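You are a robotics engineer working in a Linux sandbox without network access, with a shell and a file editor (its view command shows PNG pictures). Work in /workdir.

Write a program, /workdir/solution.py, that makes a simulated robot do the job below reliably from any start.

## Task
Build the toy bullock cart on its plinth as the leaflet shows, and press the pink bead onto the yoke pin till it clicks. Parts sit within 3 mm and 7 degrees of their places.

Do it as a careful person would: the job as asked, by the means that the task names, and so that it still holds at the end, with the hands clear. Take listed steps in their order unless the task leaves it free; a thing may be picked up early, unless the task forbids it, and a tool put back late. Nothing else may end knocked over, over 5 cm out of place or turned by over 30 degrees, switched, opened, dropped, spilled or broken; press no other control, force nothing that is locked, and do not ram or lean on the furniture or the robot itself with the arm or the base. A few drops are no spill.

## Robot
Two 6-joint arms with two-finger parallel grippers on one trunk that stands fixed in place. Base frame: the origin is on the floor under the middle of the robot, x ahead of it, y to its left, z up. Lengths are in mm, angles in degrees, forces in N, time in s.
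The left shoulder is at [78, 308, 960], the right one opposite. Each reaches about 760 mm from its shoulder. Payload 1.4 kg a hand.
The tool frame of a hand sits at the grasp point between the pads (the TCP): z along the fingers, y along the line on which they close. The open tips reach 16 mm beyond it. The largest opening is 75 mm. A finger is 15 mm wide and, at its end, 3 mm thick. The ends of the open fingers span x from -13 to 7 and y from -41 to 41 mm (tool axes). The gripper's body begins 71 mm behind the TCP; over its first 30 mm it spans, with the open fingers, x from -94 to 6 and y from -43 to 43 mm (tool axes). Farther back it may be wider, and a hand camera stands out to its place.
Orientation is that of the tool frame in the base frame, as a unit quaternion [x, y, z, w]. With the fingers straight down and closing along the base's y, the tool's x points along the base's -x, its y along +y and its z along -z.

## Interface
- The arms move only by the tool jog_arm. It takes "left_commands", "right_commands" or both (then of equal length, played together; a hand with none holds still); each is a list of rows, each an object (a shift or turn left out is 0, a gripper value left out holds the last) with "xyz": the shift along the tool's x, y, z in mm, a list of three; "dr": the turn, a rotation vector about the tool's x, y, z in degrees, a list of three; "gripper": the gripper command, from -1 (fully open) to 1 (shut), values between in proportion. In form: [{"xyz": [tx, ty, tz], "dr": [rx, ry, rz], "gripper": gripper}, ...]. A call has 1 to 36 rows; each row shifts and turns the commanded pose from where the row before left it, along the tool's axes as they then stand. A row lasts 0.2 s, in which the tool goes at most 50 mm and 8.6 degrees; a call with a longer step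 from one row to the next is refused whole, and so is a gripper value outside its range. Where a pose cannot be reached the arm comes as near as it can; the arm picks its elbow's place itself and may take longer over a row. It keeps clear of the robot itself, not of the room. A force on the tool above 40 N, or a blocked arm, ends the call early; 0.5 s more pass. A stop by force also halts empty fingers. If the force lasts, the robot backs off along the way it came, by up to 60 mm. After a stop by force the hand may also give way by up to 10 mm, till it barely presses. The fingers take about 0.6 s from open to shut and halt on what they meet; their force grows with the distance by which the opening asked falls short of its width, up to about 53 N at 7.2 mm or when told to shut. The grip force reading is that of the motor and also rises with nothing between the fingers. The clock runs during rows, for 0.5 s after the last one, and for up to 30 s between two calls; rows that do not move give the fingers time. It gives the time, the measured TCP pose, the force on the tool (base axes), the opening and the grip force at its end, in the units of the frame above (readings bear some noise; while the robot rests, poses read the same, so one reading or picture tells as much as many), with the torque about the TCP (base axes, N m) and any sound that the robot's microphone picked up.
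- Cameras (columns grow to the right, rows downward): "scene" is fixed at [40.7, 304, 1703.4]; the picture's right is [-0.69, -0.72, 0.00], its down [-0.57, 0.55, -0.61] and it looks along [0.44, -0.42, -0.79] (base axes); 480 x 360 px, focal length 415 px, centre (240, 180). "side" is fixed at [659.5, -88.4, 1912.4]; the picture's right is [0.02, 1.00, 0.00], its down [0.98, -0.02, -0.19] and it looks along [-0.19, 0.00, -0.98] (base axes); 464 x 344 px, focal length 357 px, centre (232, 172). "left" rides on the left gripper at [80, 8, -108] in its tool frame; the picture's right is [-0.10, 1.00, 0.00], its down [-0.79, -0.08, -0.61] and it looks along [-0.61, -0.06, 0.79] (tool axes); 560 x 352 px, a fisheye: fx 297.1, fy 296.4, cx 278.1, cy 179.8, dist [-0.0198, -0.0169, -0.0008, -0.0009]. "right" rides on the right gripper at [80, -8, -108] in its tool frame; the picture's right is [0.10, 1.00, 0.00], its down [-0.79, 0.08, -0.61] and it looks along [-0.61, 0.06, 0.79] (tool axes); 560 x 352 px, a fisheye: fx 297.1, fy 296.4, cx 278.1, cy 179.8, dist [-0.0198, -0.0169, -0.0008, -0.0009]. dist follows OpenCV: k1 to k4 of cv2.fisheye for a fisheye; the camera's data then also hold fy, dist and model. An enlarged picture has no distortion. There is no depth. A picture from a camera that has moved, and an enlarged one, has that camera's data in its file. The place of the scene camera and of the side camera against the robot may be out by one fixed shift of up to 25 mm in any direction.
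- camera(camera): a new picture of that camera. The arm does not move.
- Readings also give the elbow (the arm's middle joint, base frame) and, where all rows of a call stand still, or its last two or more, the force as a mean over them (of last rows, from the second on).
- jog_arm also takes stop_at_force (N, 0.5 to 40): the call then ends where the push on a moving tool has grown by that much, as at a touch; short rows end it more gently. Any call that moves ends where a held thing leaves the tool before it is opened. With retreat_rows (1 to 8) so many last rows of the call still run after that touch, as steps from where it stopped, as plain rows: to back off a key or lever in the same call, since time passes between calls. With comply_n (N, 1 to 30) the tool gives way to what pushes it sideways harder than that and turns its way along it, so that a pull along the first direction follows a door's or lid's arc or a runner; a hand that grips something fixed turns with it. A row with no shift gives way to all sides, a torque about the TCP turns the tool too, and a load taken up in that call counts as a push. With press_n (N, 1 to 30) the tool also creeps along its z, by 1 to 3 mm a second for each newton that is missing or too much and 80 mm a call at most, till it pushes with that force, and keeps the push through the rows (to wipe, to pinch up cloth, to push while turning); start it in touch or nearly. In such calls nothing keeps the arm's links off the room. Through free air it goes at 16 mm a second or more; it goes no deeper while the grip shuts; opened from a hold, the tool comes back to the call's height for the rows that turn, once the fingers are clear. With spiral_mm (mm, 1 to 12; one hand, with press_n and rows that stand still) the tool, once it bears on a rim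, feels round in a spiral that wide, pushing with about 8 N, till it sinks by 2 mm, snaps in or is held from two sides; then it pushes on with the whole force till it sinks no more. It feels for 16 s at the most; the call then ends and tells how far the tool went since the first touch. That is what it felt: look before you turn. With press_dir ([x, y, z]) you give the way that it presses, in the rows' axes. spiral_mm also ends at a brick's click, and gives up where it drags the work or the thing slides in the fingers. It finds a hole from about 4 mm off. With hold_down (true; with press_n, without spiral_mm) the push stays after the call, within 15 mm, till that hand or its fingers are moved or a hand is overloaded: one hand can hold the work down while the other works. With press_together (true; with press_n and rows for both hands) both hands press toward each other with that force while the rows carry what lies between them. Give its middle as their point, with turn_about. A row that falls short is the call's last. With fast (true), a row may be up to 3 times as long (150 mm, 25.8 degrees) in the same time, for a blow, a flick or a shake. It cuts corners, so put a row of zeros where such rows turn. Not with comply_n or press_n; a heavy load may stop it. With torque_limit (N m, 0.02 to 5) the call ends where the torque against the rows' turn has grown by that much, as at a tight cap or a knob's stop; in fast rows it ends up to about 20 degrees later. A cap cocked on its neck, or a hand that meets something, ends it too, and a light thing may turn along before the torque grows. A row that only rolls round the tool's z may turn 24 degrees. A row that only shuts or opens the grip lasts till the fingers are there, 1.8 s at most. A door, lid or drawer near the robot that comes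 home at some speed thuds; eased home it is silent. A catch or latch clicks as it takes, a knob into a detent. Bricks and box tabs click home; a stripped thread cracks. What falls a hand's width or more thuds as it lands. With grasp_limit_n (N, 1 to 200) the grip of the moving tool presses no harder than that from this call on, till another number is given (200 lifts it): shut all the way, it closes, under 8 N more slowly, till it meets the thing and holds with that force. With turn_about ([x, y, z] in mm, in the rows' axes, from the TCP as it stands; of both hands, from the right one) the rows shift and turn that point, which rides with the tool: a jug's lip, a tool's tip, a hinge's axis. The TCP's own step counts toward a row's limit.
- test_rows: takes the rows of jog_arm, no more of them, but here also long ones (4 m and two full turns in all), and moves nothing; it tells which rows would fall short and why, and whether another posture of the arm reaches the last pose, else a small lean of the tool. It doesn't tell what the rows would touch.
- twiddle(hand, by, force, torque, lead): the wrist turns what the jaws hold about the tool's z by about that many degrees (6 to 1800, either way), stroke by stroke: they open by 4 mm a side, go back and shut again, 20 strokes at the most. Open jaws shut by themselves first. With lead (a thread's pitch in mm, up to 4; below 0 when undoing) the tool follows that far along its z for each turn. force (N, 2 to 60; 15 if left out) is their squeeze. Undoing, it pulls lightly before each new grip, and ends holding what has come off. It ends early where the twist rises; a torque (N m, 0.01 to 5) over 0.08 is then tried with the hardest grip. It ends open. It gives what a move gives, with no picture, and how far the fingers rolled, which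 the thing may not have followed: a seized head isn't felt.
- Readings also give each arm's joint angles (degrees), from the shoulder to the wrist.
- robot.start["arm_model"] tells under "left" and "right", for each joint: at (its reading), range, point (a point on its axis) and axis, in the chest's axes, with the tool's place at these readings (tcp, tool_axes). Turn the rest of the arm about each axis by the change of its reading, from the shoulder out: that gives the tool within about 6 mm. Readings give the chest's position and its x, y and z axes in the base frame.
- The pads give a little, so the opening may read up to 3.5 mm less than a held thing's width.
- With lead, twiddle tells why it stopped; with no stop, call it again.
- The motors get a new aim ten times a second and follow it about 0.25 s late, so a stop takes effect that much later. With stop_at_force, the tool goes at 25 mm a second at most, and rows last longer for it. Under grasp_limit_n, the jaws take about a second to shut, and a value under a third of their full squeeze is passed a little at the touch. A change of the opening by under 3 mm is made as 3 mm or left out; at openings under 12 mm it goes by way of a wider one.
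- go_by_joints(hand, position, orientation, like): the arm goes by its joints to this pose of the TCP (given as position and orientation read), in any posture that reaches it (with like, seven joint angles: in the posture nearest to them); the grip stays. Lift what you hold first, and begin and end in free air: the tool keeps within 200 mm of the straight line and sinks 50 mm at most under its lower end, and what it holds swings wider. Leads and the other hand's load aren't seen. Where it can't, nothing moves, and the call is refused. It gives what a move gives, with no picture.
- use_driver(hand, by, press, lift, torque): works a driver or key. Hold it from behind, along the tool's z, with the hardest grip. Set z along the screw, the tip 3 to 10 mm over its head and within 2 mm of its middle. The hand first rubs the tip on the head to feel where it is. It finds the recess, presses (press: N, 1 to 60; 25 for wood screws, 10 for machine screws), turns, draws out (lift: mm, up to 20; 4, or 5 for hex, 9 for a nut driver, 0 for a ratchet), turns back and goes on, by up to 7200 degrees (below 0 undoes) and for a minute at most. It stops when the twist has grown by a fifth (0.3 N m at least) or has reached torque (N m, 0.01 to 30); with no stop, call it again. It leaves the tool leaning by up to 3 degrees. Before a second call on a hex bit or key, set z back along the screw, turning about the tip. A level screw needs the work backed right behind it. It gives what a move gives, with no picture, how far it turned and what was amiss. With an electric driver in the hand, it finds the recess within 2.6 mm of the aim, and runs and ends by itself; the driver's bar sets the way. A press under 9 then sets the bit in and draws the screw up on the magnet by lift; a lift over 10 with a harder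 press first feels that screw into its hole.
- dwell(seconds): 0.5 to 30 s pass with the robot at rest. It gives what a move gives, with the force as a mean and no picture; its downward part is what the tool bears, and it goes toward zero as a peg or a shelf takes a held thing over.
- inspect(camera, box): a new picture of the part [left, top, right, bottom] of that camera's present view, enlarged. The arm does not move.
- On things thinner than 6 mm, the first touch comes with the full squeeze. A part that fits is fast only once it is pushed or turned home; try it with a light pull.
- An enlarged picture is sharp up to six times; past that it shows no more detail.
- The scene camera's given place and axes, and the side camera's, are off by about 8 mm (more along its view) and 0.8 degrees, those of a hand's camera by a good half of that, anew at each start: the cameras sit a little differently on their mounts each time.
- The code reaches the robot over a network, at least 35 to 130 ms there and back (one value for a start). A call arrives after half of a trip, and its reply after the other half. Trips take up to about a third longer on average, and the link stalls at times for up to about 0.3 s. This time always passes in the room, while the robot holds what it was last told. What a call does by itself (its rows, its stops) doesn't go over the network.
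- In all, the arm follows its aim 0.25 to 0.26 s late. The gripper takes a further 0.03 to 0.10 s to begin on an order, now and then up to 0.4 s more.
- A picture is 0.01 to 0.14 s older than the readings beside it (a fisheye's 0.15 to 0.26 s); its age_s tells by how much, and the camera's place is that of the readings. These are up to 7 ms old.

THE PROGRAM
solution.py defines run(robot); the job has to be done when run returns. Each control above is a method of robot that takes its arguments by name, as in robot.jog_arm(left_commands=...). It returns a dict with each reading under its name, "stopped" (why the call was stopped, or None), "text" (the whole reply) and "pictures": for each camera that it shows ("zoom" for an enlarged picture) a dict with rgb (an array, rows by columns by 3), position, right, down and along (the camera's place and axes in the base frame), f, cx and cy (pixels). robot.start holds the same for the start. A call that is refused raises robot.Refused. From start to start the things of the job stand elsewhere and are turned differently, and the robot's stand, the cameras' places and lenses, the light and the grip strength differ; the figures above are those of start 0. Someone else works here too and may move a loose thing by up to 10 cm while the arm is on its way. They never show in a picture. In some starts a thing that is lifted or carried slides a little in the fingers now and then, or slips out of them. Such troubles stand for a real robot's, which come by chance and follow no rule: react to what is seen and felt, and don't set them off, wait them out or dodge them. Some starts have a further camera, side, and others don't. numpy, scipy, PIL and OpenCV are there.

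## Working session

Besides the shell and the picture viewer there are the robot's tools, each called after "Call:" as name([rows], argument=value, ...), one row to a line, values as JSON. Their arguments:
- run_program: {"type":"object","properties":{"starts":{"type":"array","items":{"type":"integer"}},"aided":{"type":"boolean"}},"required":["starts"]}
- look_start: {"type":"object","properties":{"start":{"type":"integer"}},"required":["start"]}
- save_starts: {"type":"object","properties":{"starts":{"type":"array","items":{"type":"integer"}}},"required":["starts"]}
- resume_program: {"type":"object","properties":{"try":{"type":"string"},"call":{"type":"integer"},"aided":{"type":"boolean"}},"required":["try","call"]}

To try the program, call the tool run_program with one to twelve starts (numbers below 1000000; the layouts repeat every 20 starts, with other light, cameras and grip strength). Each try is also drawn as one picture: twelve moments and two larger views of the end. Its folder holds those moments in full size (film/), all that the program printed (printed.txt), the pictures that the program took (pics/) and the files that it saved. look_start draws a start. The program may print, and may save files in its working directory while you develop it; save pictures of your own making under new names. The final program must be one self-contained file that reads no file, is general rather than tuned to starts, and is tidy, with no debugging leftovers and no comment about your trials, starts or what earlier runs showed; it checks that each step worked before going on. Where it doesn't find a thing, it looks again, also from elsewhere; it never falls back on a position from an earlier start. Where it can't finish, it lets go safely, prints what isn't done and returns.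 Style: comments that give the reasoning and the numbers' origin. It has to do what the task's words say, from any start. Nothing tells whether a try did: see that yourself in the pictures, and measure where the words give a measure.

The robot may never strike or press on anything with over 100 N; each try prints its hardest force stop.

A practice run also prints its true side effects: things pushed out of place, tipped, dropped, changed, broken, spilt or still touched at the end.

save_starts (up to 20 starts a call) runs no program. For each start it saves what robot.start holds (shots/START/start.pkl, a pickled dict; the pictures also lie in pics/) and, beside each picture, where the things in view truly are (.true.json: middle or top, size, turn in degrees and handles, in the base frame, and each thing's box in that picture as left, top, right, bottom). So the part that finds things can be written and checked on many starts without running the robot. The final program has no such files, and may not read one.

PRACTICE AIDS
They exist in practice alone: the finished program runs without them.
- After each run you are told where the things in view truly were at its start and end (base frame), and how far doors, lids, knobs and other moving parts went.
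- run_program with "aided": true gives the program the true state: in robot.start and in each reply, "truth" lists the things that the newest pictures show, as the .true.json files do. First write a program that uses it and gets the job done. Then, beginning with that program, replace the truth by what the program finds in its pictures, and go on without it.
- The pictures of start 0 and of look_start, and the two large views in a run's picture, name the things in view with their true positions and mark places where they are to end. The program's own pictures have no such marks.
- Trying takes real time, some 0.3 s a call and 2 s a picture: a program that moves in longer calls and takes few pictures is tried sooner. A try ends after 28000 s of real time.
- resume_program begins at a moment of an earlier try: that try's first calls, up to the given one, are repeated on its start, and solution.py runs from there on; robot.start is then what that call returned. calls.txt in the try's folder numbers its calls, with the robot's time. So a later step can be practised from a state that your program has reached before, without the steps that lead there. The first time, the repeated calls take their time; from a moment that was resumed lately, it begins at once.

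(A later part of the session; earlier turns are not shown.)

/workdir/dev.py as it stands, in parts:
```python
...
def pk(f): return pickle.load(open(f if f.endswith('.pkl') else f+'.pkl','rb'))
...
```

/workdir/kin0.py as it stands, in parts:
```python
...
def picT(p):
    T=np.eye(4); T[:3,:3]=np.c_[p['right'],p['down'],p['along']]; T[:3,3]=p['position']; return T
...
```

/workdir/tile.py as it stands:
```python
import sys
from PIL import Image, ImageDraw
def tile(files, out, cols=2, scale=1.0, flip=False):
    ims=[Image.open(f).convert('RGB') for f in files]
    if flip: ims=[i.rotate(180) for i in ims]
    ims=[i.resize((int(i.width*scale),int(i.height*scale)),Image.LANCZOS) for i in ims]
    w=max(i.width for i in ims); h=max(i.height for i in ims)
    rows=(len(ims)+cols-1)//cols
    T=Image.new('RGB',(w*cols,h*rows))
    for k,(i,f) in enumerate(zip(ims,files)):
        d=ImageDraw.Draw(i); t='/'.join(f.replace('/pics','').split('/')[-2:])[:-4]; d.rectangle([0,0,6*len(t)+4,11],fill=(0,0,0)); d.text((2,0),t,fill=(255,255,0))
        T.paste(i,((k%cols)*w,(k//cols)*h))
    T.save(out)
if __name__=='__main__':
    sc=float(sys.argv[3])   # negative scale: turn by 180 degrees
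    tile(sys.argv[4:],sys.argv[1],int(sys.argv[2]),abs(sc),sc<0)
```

```bash
cd /workdir && cat dev.py fit.py kin0.py; cat solution.py; cat sess.py | head -50
```

```text
"""dev loader: concatenates src/*.py (tunable numbers marked with ~) into one namespace"""
import re,glob,pickle,json,os,numpy as np,cv2
NUM=re.compile(r'~(-?\d+\.\d+)')
def source(upto='z'):
    return ''.join(NUM.sub(r'\1',open(f).read()) for f in sorted(glob.glob('/workdir/src/*.py')) if os.path.basename(f)[0]<=upto)
def load(upto='z'):
    open('/tmp/sol_%s.py'%upto,'w').write(source(upto))
    ns={}; exec(compile(source(upto),'/tmp/sol_%s.py'%upto,'exec'),ns); return ns
def pk(f): return pickle.load(open(f if f.endswith('.pkl') else f+'.pkl','rb'))
def truth(s):
    th={}
    for f in glob.glob(f'/workdir/shots/{s%20}/pics/*.true.json'):
        for t in json.load(open(f))['things']: th[(t['name'],tuple(t['centre']))]=t
    return list(th.values())
def overlay(B,pic,things=None,scale=2,flip=True,edges=None,crop=None,found=True):
    im=cv2.resize(np.clip(getattr(pic,'raw',pic.rgb),0,255).astype(np.uint8),None,fx=scale,fy=scale,interpolation=cv2.INTER_CUBIC)
    if edges is None: edges=B.edges(pic,things or B.scenery,1500)
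    for e in edges:
        tr=np.ones(len(e))
        if found and len(e):
            e.measure(); e.evidence(np.zeros(6),1.2); tr=e.trust
        for p,t in zip(e.pixels,tr):
            cv2.circle(im,tuple(int(v) for v in ((p+.5)*scale-.5)*16),int(16*max(0.7,scale*.5)),(0,255,255) if t>.5 else (255,0,255),-1,cv2.LINE_AA,4)
    if crop is not None:
        p=np.vstack([e.pixels for e in edges if e.thing in crop] or [np.array([[0,0],[50,50]])])*scale; lo=np.maximum(p.min(0)-20,0).astype(int); hi=(p.max(0)+20).astype(int); im=im[lo[1]:hi[1],lo[0]:hi[0]]
    return np.ascontiguousarray(im[::-1,::-1]) if flip else im
def sheet(ims,out,cols,cell=None,names=None):
    if cell: ims=[cv2.resize(i,None,fx=cell/max(i.shape[:2]),fy=cell/max(i.shape[:2]),interpolation=cv2.INTER_AREA) for i in ims]
    w=max(i.shape[1] for i in ims);h=max(i.shape[0] for i in ims);R=(len(ims)+cols-1)//cols
    T=np.zeros((h*R,w*cols,3),np.uint8)
    for k,i in enumerate(ims):
        y,x=k//cols*h,k%cols*w; T[y:y+i.shape[0],x:x+i.shape[1]]=i
        if names: cv2.putText(T,str(names[k]),(x+3,y+14),0,.5,(0,0,0),3); cv2.putText(T,str(names[k]),(x+3,y+14),0,.5,(255,255,0),1)
    cv2.imwrite('/workdir/v/'+out+'.png',T[...,::-1])
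import sys,time; sys.path.insert(0,'/workdir')
from dev import *
from kin0 import camT
import scipy.sparse as sp, scipy.sparse.linalg as spl
NS=load('c'); globals().update(NS)
PF='/workdir/src/b_parts.py'
SRC=open(PF).read(); theta=np.array([float(x) for x in NUM.findall(SRC)])
where=[]
for m in NUM.finditer(SRC):
    ls=SRC.rfind('\n',0,m.start())+1
    where.append(None if SRC[ls]!=' ' else re.findall(r'def (\w+)',SRC[:m.start()])[-1])
cnt=iter(range(10**6)); CODE=compile(NUM.sub(lambda m:'TH[%d]'%next(cnt),SRC),'parts','exec')
KINDS={n:(n+'_shape',()) for n in 'plinth bed wheel linchpin churn driver bead rail yoke bullock left_tray right_tray'.split()}
KINDS.update(red=('stake_shape',('red',)),yellow=('stake_shape',('yellow',)),fp=('finger_shape',(1,)),fm=('finger_shape',(-1,)))
def build(th,only=None):
    ns=dict(NS); ns['TH']=th; exec(CODE,ns)
    return {k:ns[f](*a) for k,(f,a) in KINDS.items() if only in(None,'peg','tray_shape',f)},ns
S,PN=build(theta)
TABLE=Shape([box('table',(250,1100),(-900,900),(700,740))],80,80)
def picT(p):
    R=np.c_[p['right'],p['down'],p['along']]; return frame(Rotation.from_matrix(R).as_matrix(),p['position'])
def rz(d): return turn(Z,d*DEG)
class Sess:
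    def __init__(s,start):
        s.B=B=Belief(); s.pics=[]; s.mount={}; s.start=start; s.tools={}
        t=Node(B,'table',TABLE); B.scenery.append(t); s.by={}
        s.f=[Node(B,k,S[k]) for k in('fp','fm')]
        T=truth(start); g=lambda n:[t for t in T if t['name'].endswith(n)]
        up=((.3,.3,.7),(.6,.6,.3))
        p=g('plinth')[0]; s.add('plinth',shift(*p['centre'][:2],740)@rz(p['yaw']),(.05,.05,.5),(.5,.5,.05))
        p=g('bed')[0]; A=shift(*p['centre'][:2],756)@rz(p['yaw']); s.add('bed',A@shift(-57,0,20),(.5,.5,.6),1)
        tr=s.add('left_tray',A@shift(-57,0,0)@rz(90)@shift(-PN['BED_AT'][0],-PN['BED_AT'][1],0),(.05,.05,.7),(1,1,.1))
        for p in g('wheel'): s.add('wheel',shift(*p['centre'])@rz(p['yaw']+90)@turn(Y,90*DEG),1.5,.7)
        for p in g('stake'): s.add(p['name'].split()[0],shift(*p['centre'][:2],756),(.7,.7,.01),(.5,.5,.1))
        rails=sorted(g('rail'),key=lambda t:t['centre'][0])
        for p in rails: s.add('rail',shift(*p['centre'][:2],764)@rz(p['yaw']),*up)
        A=shift(*rails[0]['centre'][:2],756)@rz(rails[0]['yaw']+90)
        s.add('yoke',A@shift(90,0,8)@rz(90),(.3,.3,1),(2,2,.3))
        s.add('right_tray',A@shift(.5,-63,0),(.05,.05,.7),(1,1,.1))
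        for p in g('bullock'):
            if p['tilt']==0: s.add('bullock',shift(*p['centre'][:2],p['foot_top_z'][0])@rz(p['yaw'])@shift(-13,0,0),(.3,.3,1),(2,2,.3))
        for p in g('linchpin'):
            if p['tilt']<10: s.add('linchpin',shift(*p['centre'])@shift(0,0,-3),(2,2,.01),.6)
        for p in g('churn'):
            if p['tilt']<10: s.add('churn',shift(*p['centre'])@shift(0,0,-19),(1,1,.01),.6)
    def add(s,k,T,deg,mm):
        b=Node(s.B,k,S[k]); b.put(None,T,np.array(deg),np.array(mm)); s.B.scenery.append(b); s.by.setdefault(k,[]).append(b); return b
    def pic(s,f,use=None):
        d=pk('/workdir/runs/'+f); h=d['hand']; B=s.B
        if h not in s.mount:
            c=s.mount[h]=Node(B,'cam')
            if h in('left','right'): c.put(None,camT(h),.5,3.5)
            else: c.put(None,picT(d['pic']),.8,14)
        p=Picture(d['pic'],s.mount[h]); p.name=f; p.hand=h; p.use=use; p.tool=None; p.raw=d['pic']['rgb']; p.read=d['read']
        if h in('left','right'):
            T=picT(d['pic'])@inverse(camT(h)); p.T=T
            for T0,n in s.tools.get(h,[]):
                if np.linalg.norm(T0[:3,3]-T[:3,3])<1.5 and np.linalg.norm(rotvec(inverse(T0)@T))<.004 and not any(k in f for k in('bedtop','bedside','calL03','calR03','plinthR')): p.tool=n
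            if p.tool is None:
                p.tool=Node(B,'tool'); p.tool.put(None,T,3.5,12); s.tools.setdefault(h,[]).append((T,p.tool))
            p.w=d['read'][h+'_grip_width']
        s.pics.append(p); return p
    def select(s,p):
        B=s.B; B.scenery=[b for b in B.scenery if b not in s.f]
        if p.tool is not None:
            p.camera.parent=p.tool
            for f,sd in zip(s.f,(1,-1)): f.parent=p.tool; f.local=shift(0,sd*p.w/2,0)
            B.scenery+=s.f
        return [b for b in B.scenery[1:] if p.use is None or b.name in p.use]
    def init(s,skip=()):
        s.prior=s.B.spread.copy(); s.local0=[n.local.copy() for n in s.B.nodes]
        for p in s.pics:
            th=[b for b in s.select(p) if b.name not in skip]
            keep=s.B.spread.copy()
            p.res=s.B.track(p,th); s.B.spread=.2*keep+.8*s.B.spread
    def ray(s,p,u,v,z):
        s.select(p); r=p.rays(p.size[None]-1.-np.array([[u,v]]))[0]; e=p.camera.pose()[:3,3]; return e+r*(z-e[2])/r[2]
def solve(sessions,blur,free=None,reach=9,sig=1.5):
    global theta,S,PN
    Edges.REACH=reach
    D={k:[] for k in S}
    for i in range(len(theta)):
        if free is not None and not free(i): continue
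        for eps in(1e-4,-1e-4):
            th=theta.copy(); th[i]+=eps; S2,_=build(th,where[i])
            ok=all(S2[k].creases.shape==S[k].creases.shape and S2[k].flanks.shape==S[k].flanks.shape for k in S2)
            if ok: break
        for k in S2:
            if ok and (abs(S2[k].creases-S[k].creases).max()>0 or (len(S[k].flanks) and abs(S2[k].flanks-S[k].flanks).max()>0)): D[k].append((i,eps,S2[k]))
    n=len(theta); Ht=np.eye(n)/sig**2; gt=np.zeros(n); back=[]; stats={}
    for s in sessions:
        N=len(s.B.spread); H=np.zeros((n+N,n+N)); g=np.zeros(n+N)
        for p in s.pics:
            for e in s.B.edges(p,s.select(p),900):
                k=e.thing.name; e.measure(); e.evidence(np.zeros(6),blur); stats.setdefault(k,[]).append(e.support)
                if e.support<.3: continue
                T=e.thing.pose(); eye=carry(inverse(T),p.camera.pose()[:3,3]); P0=S[k].outline(eye)[0][e.index]
                J=np.zeros((len(e),n+N)); J[:,n:]=e.rows@e.thing.motion_against(p.camera,e.middle)
                for i,eps,sh in D[k]:
                    dP=(sh.outline(eye)[0][e.index]-P0)/eps
                    if abs(dP).max()<300: J[:,i]=dot(dP@T[:3,:3].T,e.rows[:,3:])
                w=e.trust*np.sqrt(e.worth)/(.25*blur**2+(.1*e.scale)**2)*.3
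                nz=np.flatnonzero(abs(J).max(0)>0); Jz=J[:,nz]; H[np.ix_(nz,nz)]+=Jz.T*w@Jz; g[nz]+=Jz.T*w@e.found
        off=np.zeros(N)
        for nd,L0 in zip(s.B.nodes,s.local0):
            if nd not in s.f: E=inverse(L0)@nd.local; off[nd.slots]=np.r_[rotvec(E),E[:3,3]]
        I=np.linalg.inv(s.prior+np.eye(N)*1e-10); A=np.linalg.inv(H[n:,n:]+I); gp=g[n:]-I@off
        Ht+=H[:n,:n]-H[:n,n:]@A@H[n:,:n]; gt+=g[:n]-H[:n,n:]@A@gp; back.append((s,A,gp,H[n:,:n]))
    dt=np.linalg.solve(Ht,gt); theta=theta+dt
    for s,A,gp,C in back: s.B.correct(A@(gp-C@dt))
    S,PN=build(theta)
    for s in sessions:
        for nd in s.B.nodes:
            if nd.name in S: nd.shape=S[nd.name]
    Edges.REACH=9
    print('step %.2f'%abs(dt).max(),{k:round(float(np.mean(v)),2) for k,v in stats.items()},flush=True)
    return np.sqrt(np.diag(np.linalg.inv(Ht)))
def save():
    it=iter(theta); open(PF,'w').write(NUM.sub(lambda m:'~%.2f'%next(it),SRC))
def show(sessions,names,out,cols=3,cell=620,crop=None,scale=2):
    ims=[];ns=[]
    for s in sessions:
        for p in s.pics:
            if names is None or any(p.name.endswith(n) for n in names):
                th=s.select(p); ims.append(overlay(s.B,p,th,flip=p.tool is not None,scale=scale,crop=None if crop is None else [b for b in th if b.name in crop])); ns.append(p.name[4:])
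    sheet(ims,out,cols,cell,ns)
import numpy as np
from scipy.spatial.transform import Rotation as Rot
def pose(r,h):
    T=np.eye(4); T[:3,:3]=Rot.from_quat(r[h+'_orientation']).as_matrix(); T[:3,3]=r[h+'_position']; return T
def rows_between(A,B,step=35,ang=6.5):
    rv=Rot.from_matrix(A[:3,:3].T@B[:3,:3]).as_rotvec(); d=B[:3,3]-A[:3,3]
    n=int(max(1,np.ceil(np.linalg.norm(d)/step),np.ceil(np.degrees(np.linalg.norm(rv))/ang)))
    R=A[:3,:3]; out=[]
    for i in range(n):
        out.append({'xyz':(R.T@d/n).tolist(),'dr':np.degrees(rv/n).tolist()}); R=R@Rot.from_rotvec(rv/n).as_matrix()
    return out
SIDE={'left':1,'right':-1}
L1=264.;L2=np.hypot(245,60);A2=np.arctan2(60,245);L3=74.;L4=166.3;OX=44.
# q = heading, shoulder, elbow, wrist pitch, wrist yaw (0 = straight), roll
def qread(r,h):
    a=np.array(r[h+'_joint angles']); s=SIDE[h]
    return np.radians([-s*a[0],a[1],a[3],a[4],s*(a[5]-90),-s*a[6]])
def Rx(a): c,s=np.cos(a),np.sin(a); return np.array([[1,0,0],[0,c,-s],[0,s,c]])
def Ry(a): c,s=np.cos(a),np.sin(a); return np.array([[c,0,s],[0,1,0],[-s,0,c]])
def Rz(a): c,s=np.cos(a),np.sin(a); return np.array([[c,-s,0],[s,c,0],[0,0,1]])
def fk(h,q):
    R=Rz(q[0]); p=np.array([60,300*SIDE[h],960.])+R@[20,0,0]
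    R=R@Ry(q[1]); p=p+R@[0,0,L1]
    R=R@Ry(q[2]); p=p+R@[-60,0,245]
    R=R@Ry(q[3]); p=p+R@[0,0,L3]
    R=R@Rx(-q[4])@Rz(q[5]); p=p+R@[OX,0,L4]
    T=np.eye(4);T[:3,:3]=R;T[:3,3]=p; return T
LO=np.radians([-140,-88,16,-88,-88,-118]);HI=np.radians([140,118,175,88,88,118])
def ik(h,T):
    R=T[:3,:3]; W=T[:3,3]-R@[OX,0,L4]-[60,300*SIDE[h],960.]
    q0=np.arctan2(W[1],W[0]); R=Rz(-q0)@R; z=R[:,2]
    q4=np.arcsin(z[1]); pit=np.arctan2(z[0],z[2])%(2*np.pi)
    M=Rx(q4)@Ry(-pit)@R; q5=np.arctan2(M[1,0],M[0,0])
    r=np.hypot(W[0],W[1])-20-L3*np.sin(pit); u=W[2]-L3*np.cos(pit)
    c=(r*r+u*u-L1*L1-L2*L2)/(2*L1*L2)
    if abs(c)>1: return None
    e=np.arccos(c); q1=np.arctan2(r,u)-np.arctan2(L2*np.sin(e),L1+L2*np.cos(e)); q2=e+A2
    q=np.array([q0,q1,q2,pit-q1-q2,q4,q5])
    return q if np.all(q>LO) and np.all(q<HI) else None
def camT(h):
    s=SIDE[h]; al=np.array([-0.61,-0.06*s,0.79]); al/=np.linalg.norm(al)
    ri=np.array([-0.10*s,1,0.]); ri-=al*(ri@al); ri/=np.linalg.norm(ri)
    T=np.eye(4); T[:3,:3]=np.c_[ri,np.cross(al,ri),al]; T[:3,3]=[80,8*s,-108]; return T
def picT(p):
    T=np.eye(4); T[:3,:3]=np.c_[p['right'],p['down'],p['along']]; T[:3,3]=p['position']; return T
def path_rows(h,A,B,grip=None):
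    qa,qb=ik(h,A),ik(h,B)
    n=1
    while True:
        Ts=[fk(h,qa+(qb-qa)*k/n) for k in range(n+1)]; Ts[0]=A
        rows=[]
        for a,b in zip(Ts,Ts[1:]):
            D=np.linalg.inv(a)@b; rows.append({'xyz':D[:3,3].tolist(),'dr':np.degrees(Rot.from_matrix(D[:3,:3]).as_rotvec()).tolist()})
        if max(np.linalg.norm(r['xyz']) for r in rows)<40 and max(np.linalg.norm(r['dr']) for r in rows)<8: return rows
        n+=1

def proj(p,P):
    T=picT(p); c=(np.atleast_2d(P)-T[:3,3])@T[:3,:3]
    if p.get('model')=='fisheye':
        r=np.hypot(c[:,0],c[:,1])+1e-9; th=np.arctan2(r,c[:,2]); k=p['dist']
        td=th*(1+k[0]*th**2+k[1]*th**4+k[2]*th**6+k[3]*th**8)
        return np.c_[p['f']*td*c[:,0]/r+p['cx'],p['fy']*td*c[:,1]/r+p['cy']]
    return np.c_[p['f']*c[:,0]/c[:,2]+p['cx'],p['f']*c[:,1]/c[:,2]+p['cy']]
def view_pose(h,target,az,el,dist,up=14,zmin=870):
    """tool pose whose camera sees target from azimuth/elevation (deg); nearest feasible."""
    best=None
    for daz in range(-60,61,10):
      for de in range(-30,31,5):
        for roll in (0,-15,15,-30,30,-50,50):
          for dd in (0,30,60):
            a,e=np.radians(az+daz),np.radians(el+de)
            v=np.array([np.cos(a)*np.cos(e),np.sin(a)*np.cos(e),-np.sin(e)])
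            ri=np.array([-np.sin(a),np.cos(a),0]); R=np.c_[ri,np.cross(v,ri),v]
            R=R@Rz(np.radians(roll))@Rx(-np.radians(up))
            C=np.eye(4);C[:3,:3]=R;C[:3,3]=np.array(target)-v*(dist+dd)
            T=C@np.linalg.inv(camT(h)); cost=abs(daz)+1.5*abs(de)+0.5*abs(roll)+0.3*dd
            if best is not None and cost>=best[0]: continue
            if T[2,3]<zmin or C[2,3]<zmin or T[0,3]>660: continue
            q=ik(h,T)
            if q is None or np.any(q<LO+0.03) or np.any(q>HI-0.03): continue
            best=(cost,T)
    return best[1] if best else None
class Dev:
    def __init__(s,robot):
        s.robot=robot; s.r=robot.start; s.cmd={h:pose(s.r,h) for h in SIDE}; s.log=[]
        s.pic0={h:dict(p) for h,p in s.r['pictures'].items()}
    def go(s,h,T,grip=None):
        rows=path_rows(h,s.cmd[h],T)
        if grip is not None: rows[0]['gripper']=grip
        rows+=[{}]
        for i in range(0,len(rows),36):
            s.r=s.robot.jog_arm(**{h+'_commands':rows[i:i+36]})
            if s.r['stopped']: print('STOP',s.r['stopped'])
        s.cmd[h]=T
    def zoom(s,h,P,mag,name=None):
        p=dict(s.pic0[h])
        if h in SIDE:
            C=pose(s.r,h)@camT(h); p.update(right=C[:3,0],down=C[:3,1],along=C[:3,2],position=C[:3,3])
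        H,W=p['rgb'].shape[:2]
        u,v=proj(p,np.array(P,float))[0]; w,hh=W/mag/2,H/mag/2
        u=np.clip(u,w,W-w); v=np.clip(v,hh,H-hh)
        r=s.robot.inspect(camera=h,box=[int(u-w),int(v-hh),int(u+w),int(v+hh)])
        return s.save(r['pictures']['zoom'],name,h)
    def shot(s,h,name=None):
        return s.save(s.robot.camera(camera=h)['pictures'][h],name,h)
    def save(s,p,name,h):
        if name:
            import pickle
            from PIL import Image
            Image.fromarray(p['rgb']).save(name+'.png')
            pickle.dump(dict(pic=p,hand=h,read={k:v for k,v in s.r.items() if k not in('pictures','truth','text')}),open(name+'.pkl','wb'))
        return p
import numpy as np, sys, os, time, pickle
sys.path.insert(0,'/workdir')
from kin0 import *
def tool(P,az,tilt,roll=0):
    T=np.eye(4); T[:3,:3]=Rz(np.radians(az))@Ry(np.radians(180-tilt))@Rz(np.radians(roll)); T[:3,3]=P; return T
def run(robot):
    d=Dev(robot); s=int(os.getcwd().split('start')[-1]); rng=np.random.default_rng(s)
    h='left' if s==0 else 'right'
    T=tool([470,20,880],-30,25) if s==0 else tool([470,-60,880],30,20,40)
    d.go(h,T); d.r=robot.dwell(seconds=1.5)
    q0=ik(h,T); q=q0.copy(); v=np.zeros(6); sc=np.radians([.15,.35,.5,.5,.5,.5]); log=[]
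    for k in range(90):
        v=0.6*v+sc*rng.normal(size=6)-0.08*(q-q0); q=q+v
        B=fk(h,q); rows=path_rows(h,d.cmd[h],B); d.cmd[h]=B
        d.r=robot.jog_arm(**{h+'_commands':rows+[{},{}]})
        z=robot.inspect(camera=h,box=[150,20,410,250])['pictures']['zoom']; d.save(z,'s%02d'%k,h)
        log.append(q.copy())
    np.save('cmd.npy',np.array(log)); print(d.r['text'])
import sys; sys.path.insert(0,'/workdir')
import fit; from fit import *
def ls(pat): return sorted(f[len('/workdir/runs/'):-4] for f in glob.glob('/workdir/runs/'+pat+'.pkl') if not f.endswith('_f.pkl'))
def lying(s,k,pn,a,b,z,back,dip=0):
    p=[p for p in s.pics if p.name.endswith(pn)][0]; A,Bb=s.ray(p,*a,z-dip*.5),s.ray(p,*b,z+dip*.5); u=unit(Bb-A)
    return late(s,k,along(u,A+u*back),(3,3,3),(2,2,1.))
def late(s,k,T,deg,mm):
    old=s.B.spread.copy(); b=s.add(k,T,deg,mm); n=len(old)
    P=np.zeros_like(s.B.spread); P[:n,:n]=s.prior; P[n:,n:]=s.B.spread[n:,n:]; s.prior=P; s.local0.append(b.local.copy())
    for p in s.pics:
        s.select(p)
        if p.may_show(b) and p.tool is not None:
            keep=s.B.spread.copy(); s.B.track(p,[b]); s.B.spread=keep
    return b
def sessions(cal=False):
    ss=[]
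    for st,pats in((0,['004_start0/*_0','004_start0/*_[1-4]','009_start0/own*']),(4,['012_start4/[bp]*','012_start4/churn*','012_start4/calL'+('*' if cal else '0[0-5]')]),(9,['012_start9/[bp]*','012_start9/churn*','012_start9/calR'+('*' if cal else '0[0-5]')])):
        s=Sess(st); ss.append(s)
        for pat in pats:
            for f in ls(pat): s.pic(f)
        s.init()
    s0,s4,s9=ss
    s0.pics=[p for p in s0.pics if not p.name.endswith('own_half') and not p.name.endswith('own_open') and not p.name.endswith('own_shut')]+[setattr(p,'use',('fp','fm')) or p for p in s0.pics if '/own' in p.name]
    lying(s0,'driver','driver_1',(320,414),(510,369),752,9)
    lying(s4,'linchpin','pinA0',(391,332),(226,309),746,12); lying(s4,'linchpin','pinB0',(201,296),(346,379),746,12)
    lying(s4,'bead','bead0',(245,362),(322,353),764,0)
    lying(s9,'churn','churnL0',(308,158),(240,344),753,9,-8)
    p=[p for p in s9.pics if p.name.endswith('bullL0')][0]
    a,b=s9.ray(p,298,253,765),s9.ray(p,168,364,765); x=unit(b-a); z=np.cross(Z,x); m=s9.ray(p,188,210,753)
    if z@(m-a)<0: z=-z
    c=(a+b)/2; c[2]=753
    late(s9,'bullock',frame(np.c_[x,np.cross(z,x),z],c),3,(3,3,1))
    return ss
```

```bash
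cd /workdir && ls runs | tr '\n' ' '; ls runs/010_start0 runs/010_start0/*; ls shots/0 shots/0/*; cat shots/0/pics/000_scene.true.json | head -c 3000
```

```text
002_start0 003_start0 004_start0 005_start0 005_start27 006_start0 007_start0 007_start1 008_start6 009_start0 010_start0 010_start1 010_start2 010_start3 010_start4 010_start5 010_start6 010_start7 010_start8 010_start9 011_start10 011_start11 011_start12 011_start13 011_start14 011_start15 011_start16 011_start17 011_start18 011_start19 012_start4 012_start9 013_start0 013_start2 014_start0 014_start4 015_start0 015_start4 runs/010_start0/calls.txt
runs/010_start0/film.png
runs/010_start0/printed.txt
runs/010_start0/scene_L.pkl
runs/010_start0/scene_L.png
runs/010_start0/scene_M.pkl
runs/010_start0/scene_M.png
runs/010_start0/scene_R.pkl
runs/010_start0/scene_R.png
runs/010_start0/side_L.pkl
runs/010_start0/side_L.png
runs/010_start0/side_M.pkl
runs/010_start0/side_M.png
runs/010_start0/side_R.pkl
runs/010_start0/side_R.png
runs/010_start0/solution.py

runs/010_start0:
calls.txt
film
film.png
pics
printed.txt
scene_L.pkl
scene_L.png
scene_M.pkl
scene_M.png
scene_R.pkl
scene_R.png
side_L.pkl
side_L.png
side_M.pkl
side_M.png
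side_R.pkl
side_R.png
solution.py

runs/010_start0/film:
00_0s.png
01_0s.png
02_0s.png
03_0s.png
04_0s.png
05_0s.png
06_3s.png
07_3s.png
08_3s.png
09_3s.png
10_3s.png
11_3s.png

runs/010_start0/pics:
000_left.json
000_left.png
000_right.json
000_right.png
000_scene.json
000_scene.png
000_side.json
000_side.png
002_zoom.json
002_zoom.png
003_zoom.json
003_zoom.png
004_zoom.json
004_zoom.png
005_zoom.json
005_zoom.png
006_zoom.json
006_zoom.png
007_zoom.json
007_zoom.png
shots/0/start.pkl

shots/0:
pics
start.pkl

shots/0/pics:
000_left.json
000_left.png
000_left.true.json
000_right.json
000_right.png
000_right.true.json
000_scene.json
000_scene.png
000_scene.true.json
000_side.json
000_side.png
000_side.true.json
{"time_s": 0.0, "things": [{"name": "cart plinth", "centre": [581.0, -77.0, 777.0], "size": [276.0, 128.0, 75.0], "yaw": -90.0, "tilt": 0, "foot_top_z": [740.0, 815.0], "box": [154, 158, 261, 245]}, {"name": "brass linchpin", "centre": [542.0, 373.0, 755.0], "size": [12.0, 12.0, 30.0], "yaw": 55.0, "tilt": 2, "foot_top_z": [740.0, 771.0], "box": [64, 315, 71, 322]}, {"name": "cart side rail", "centre": [550.0, -324.0, 768.0], "size": [112.0, 12.0, 8.0], "yaw": -85.0, "tilt": 0, "foot_top_z": [764.0, 772.0], "box": [266, 141, 293, 166]}, {"name": "cart wheel", "centre": [495.0, 156.0, 785.0], "size": [83.0, 83.0, 20.0], "yaw": -90.0, "tilt": 90, "foot_top_z": [743.0, 828.0], "box": [141, 252, 172, 281]}, {"name": "cart wheel", "centre": [495.0, 281.0, 785.0], "size": [83.0, 83.0, 20.0], "yaw": -90.0, "tilt": 90, "foot_top_z": [743.0, 828.0], "box": [93, 287, 128, 317]}, {"name": "brass linchpin", "centre": [416.0, 55.0, 755.0], "size": [12.0, 12.0, 30.0], "yaw": 15.0, "tilt": 2, "foot_top_z": [740.0, 771.0], "box": [208, 264, 214, 271]}, {"name": "cart side rail",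 "centre": [595.0, -320.0, 768.0], "size": [112.0, 12.0, 8.0], "yaw": -85.0, "tilt": 0, "foot_top_z": [764.0, 772.0], "box": [254, 134, 281, 158]}, {"name": "red cart stake", "centre": [446.0, -341.0, 777.0], "size": [12.0, 12.0, 61.0], "yaw": 95.0, "tilt": 0, "foot_top_z": [747.0, 808.0], "box": [308, 161, 314, 175]}, {"name": "wooden bullock", "centre": [675.0, -431.0, 798.0], "size": [108.0, 28.0, 85.0], "yaw": 155.0, "tilt": 0, "foot_top_z": [756.0, 841.0], "box": [264, 93, 283, 121]}, {"name": "yellow cart stake", "centre": [442.0, -291.0, 777.0], "size": [12.0, 12.0, 61.0], "yaw": 95.0, "tilt": 0, "foot_top_z": [747.0, 808.0], "box": [297, 172, 303, 185]}, {"name": "red cart stake", "centre": [450.0, -391.0, 777.0], "size": [12.0, 12.0, 61.0], "yaw": 95.0, "tilt": 0, "foot_top_z": [747.0, 808.0], "box": [318, 151, 324, 165]}, {"name": "red cart stake", "centre": [492.0, -287.0, 777.0], "size": [12.0, 12.0, 61.0], "yaw": 95.0, "tilt": 0, "foot_top_z": [747.0, 808.0], "box": [283, 162, 288, 176]}, {"name": "cart bed", "centre": [610.0, 218.0, 782.0], "size": [234.0, 142.0, 42.0], "yaw": -90.0, "tilt": 0, "foot_top_z": [761.0, 803.0], "box": [58, 221, 149, 292]}, {"name": "yellow cart stake", "centre": [500.0, -386.0, 777.0], "size": [12.0, 12.0, 61.0], "yaw": 95.0, "tilt": 0, "foot_top_z": [747.0, 808.0], "box": [304, 143, 310, 156]}, {"name": "red cart stake", "centre": [496.0, -337.0, 777.0], "size": [12.0, 12.0, 61.0], "yaw": 95.0, "tilt": 0, "foot_top_z": [747.0, 808.0], "box": [294, 152, 299, 166]}, {"name": "toy milk churn", "centre": [359.0, -366.0, 753.0], "size": [28.0, 28.0, 56.0], "yaw": -55.0, "tilt": 97, "foot_top_z": [732.0, 773.0], "box": [330, 180, 349, 195]}]}
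```

```bash
cd /workdir && cat runs/010_start0/solution.py; python3 tile.py v/out.png 3 0.9 runs/010_start0/scene_L.png runs/010_start0/scene_M.png runs/010_start0/scene_R.png runs/010_start0/side_L.png runs/010_start0/side_M.png runs/010_start0/side_R.png
```

```text
import numpy as np, sys, os, time, pickle
sys.path.insert(0,'/workdir')
from kin0 import *
def run(robot):
    d=Dev(robot)
    Q={h:np.radians([SIDE[h]*75,-5,95,80,0,0]) for h in SIDE}
    R={h:path_rows(h,d.cmd[h],fk(h,Q[h])) for h in SIDE}; n=max(len(v) for v in R.values())
    d.r=robot.jog_arm(**{h+'_commands':R[h]+[{}]*(n-len(R[h])) for h in SIDE})
    for h in SIDE: d.cmd[h]=fk(h,Q[h])
    for c in ('scene','side'):
        if c not in d.pic0: continue
        p=d.pic0[c]; H,W=p['rgb'].shape[:2]
        for name,(x0,x1,y0,y1) in dict(R=(220,830,-660,-150),M=(260,760,-280,230),L=(260,760,100,610)).items():
            uv=proj(p,np.array([[x,y,z] for x in (x0,x1) for y in (y0,y1) for z in (740,800)],float))
            lo=np.clip(uv.min(0),0,[W,H]); hi=np.clip(uv.max(0),0,[W,H])
            r=robot.inspect(camera=c,box=[int(lo[0]),int(lo[1]),int(hi[0]),int(hi[1])])
            d.save(r['pictures']['zoom'],c+'_'+name,c)
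```

View /workdir/v/out.png

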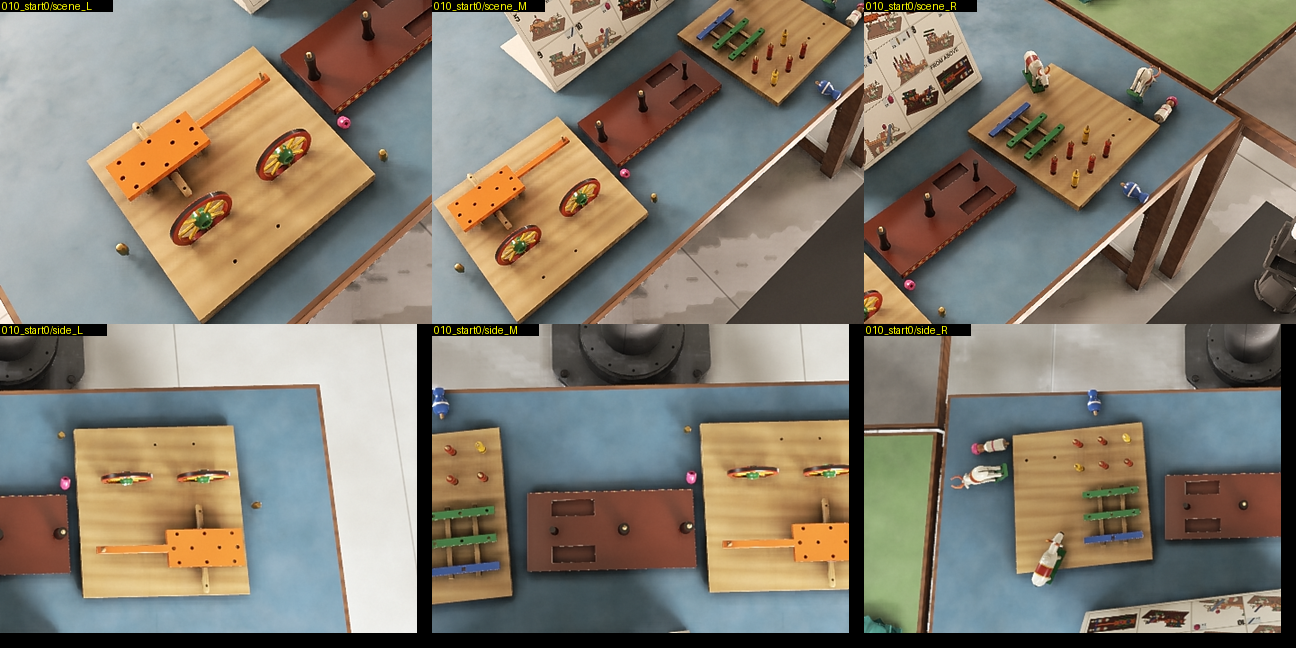

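```bash
cd /workdir && python3 tile.py v/out.png 3 0.9 runs/010_start0/pics/000_scene.png runs/010_start2/pics/000_scene.png runs/010_start3/pics/000_scene.png runs/010_start5/pics/000_scene.png runs/010_start6/pics/000_scene.png runs/010_start9/pics/000_scene.png; python3 -c "
from dev import *
for s in range(20):
    d=pk('shots/%d/start'%s); p=d['pictures']['scene']; print(s,np.round(p['position']),round(p['f']),p['rgb'].shape[:2],'side' in d['pictures'] and np.round(d['pictures']['side']['position']))
"
```

```text
0 [  41.  304. 1703.] 415 (360, 480) [ 660.  -88. 1912.]
1 [ 866. -714. 1432.] 353 (360, 480) [  49.  240. 2102.]
2 [ 290.  732. 1484.] 313 (360, 480) [ 110.  131. 1802.]
3 [ 336.  682. 1464.] 351 (360, 480) [-116.  812. 2239.]
4 [ -37.  529. 1972.] 440 (360, 480) [ 1.000e+00 -3.000e+01  2.154e+03]
5 [ 225. -904. 1870.] 477 (360, 480) [ 277.  226. 1830.]
6 [1266. -314. 1590.] 414 (360, 480) [ 259.  103. 1880.]
7 [ 763.  986. 1687.] 486 (360, 480) [  63.  698. 1420.]
8 [ 254.  812. 1429.] 372 (360, 480) [ 220.  312. 1823.]
9 [ 955.  190. 1655.] 394 (360, 480) [ 149.  247. 1782.]
10 [1054.  515. 1484.] 390 (360, 480) [   7.  162. 2134.]
11 [ 921.  318. 1612.] 394 (360, 480) [ 211.  -60. 1816.]
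12 [1034.  507. 1428.] 399 (360, 480) [ 195.   51. 1848.]
13 [1073.  120. 1661.] 395 (360, 480) [ 148.   78. 1798.]
14 [ 350.  805. 1373.] 342 (360, 480) [ 162.  160. 2175.]
15 [ 238.  548. 1722.] 339 (360, 480) [  -4.   -9. 2143.]
16 [1071.  114. 1653.] 369 (360, 480) [-305.  954. 2195.]
17 [1038.  435. 1514.] 377 (360, 480) [  34. -750. 1454.]
18 [ 930.  506. 1696.] 378 (360, 480) [ 215.  220. 1843.]
19 [1188.  343. 1540.] 405 (360, 480) [  50.   76. 2149.]
```

View /workdir/v/out.png

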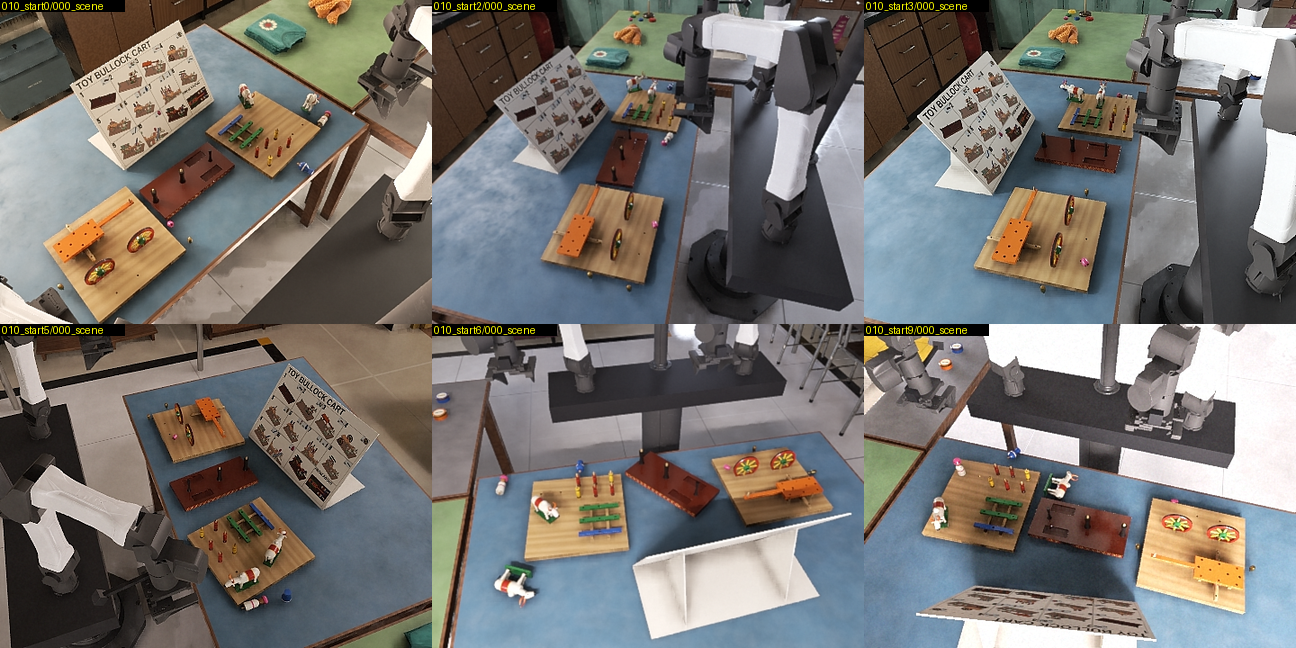

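```bash
cd /workdir && cat > /tmp/l1.py <<'E'
import sys; sys.path.insert(0,'/workdir')
from dev import *
from kin0 import picT
import json
def rays(s,px):
    p=pk('/workdir/shots/%d/start'%s)['pictures']['scene']; T=picT(p); px=np.array(px,float)/.9
    return T[:3,3],np.c_[(px-[p['cx'],p['cy']])/p['f'],np.ones(len(px))]@T[:3,:3].T
for s,px in ((0,[(127,168),(214,98),(68,68),(178,22),(87,140)]),(5,[(250-0,436-324),(330,510-324),(289,360-324),(378,435-324),(365,484-324)]),(3,[(993-864,193),(1034-864,122),(916-864,117),(988-864,52),(935-864,184)])):
    e,r=rays(s,px); g=lambda k:e+r[k]*(741-e[2])/r[k,2]
    a,b=g(0),g(1); u=(b-a)/np.linalg.norm(b-a); n=np.array([u[1],-u[0],0]); n*=np.sign(n[0])
    print(s,a.round(),b.round(),np.linalg.norm(b-a))
    for k,o in((2,a),(3,b)):
        P=e+r[k]*((o-e)@u)/(r[k]@u); print('  top',(P-o)@n,P[2]-740)
    print('  back',(g(4)-a)@n)
E
python3 /tmp/l1.py
```

```text
0 [757.  16. 741.] [ 802. -412.  741.] 429.37339106984314
  top 146.41699983670367 322.7685768635806
  top 159.05492581991214 250.75476558493153
  back 193.97813203906094
5 [788. 186. 741.] [ 888. -237.  741.] 434.1831550694879
  top 149.6606793772215 280.62276848453564
  top 117.08477857475093 274.6207344968791
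  back 180.85552575517997
3 [749.  81. 741.] [ 752. -320.  741.] 401.285523940226
  top 170.14613402511733 257.8411327466307
  top 143.09533747052288 277.77791066752616
  back 198.44392120976568
```

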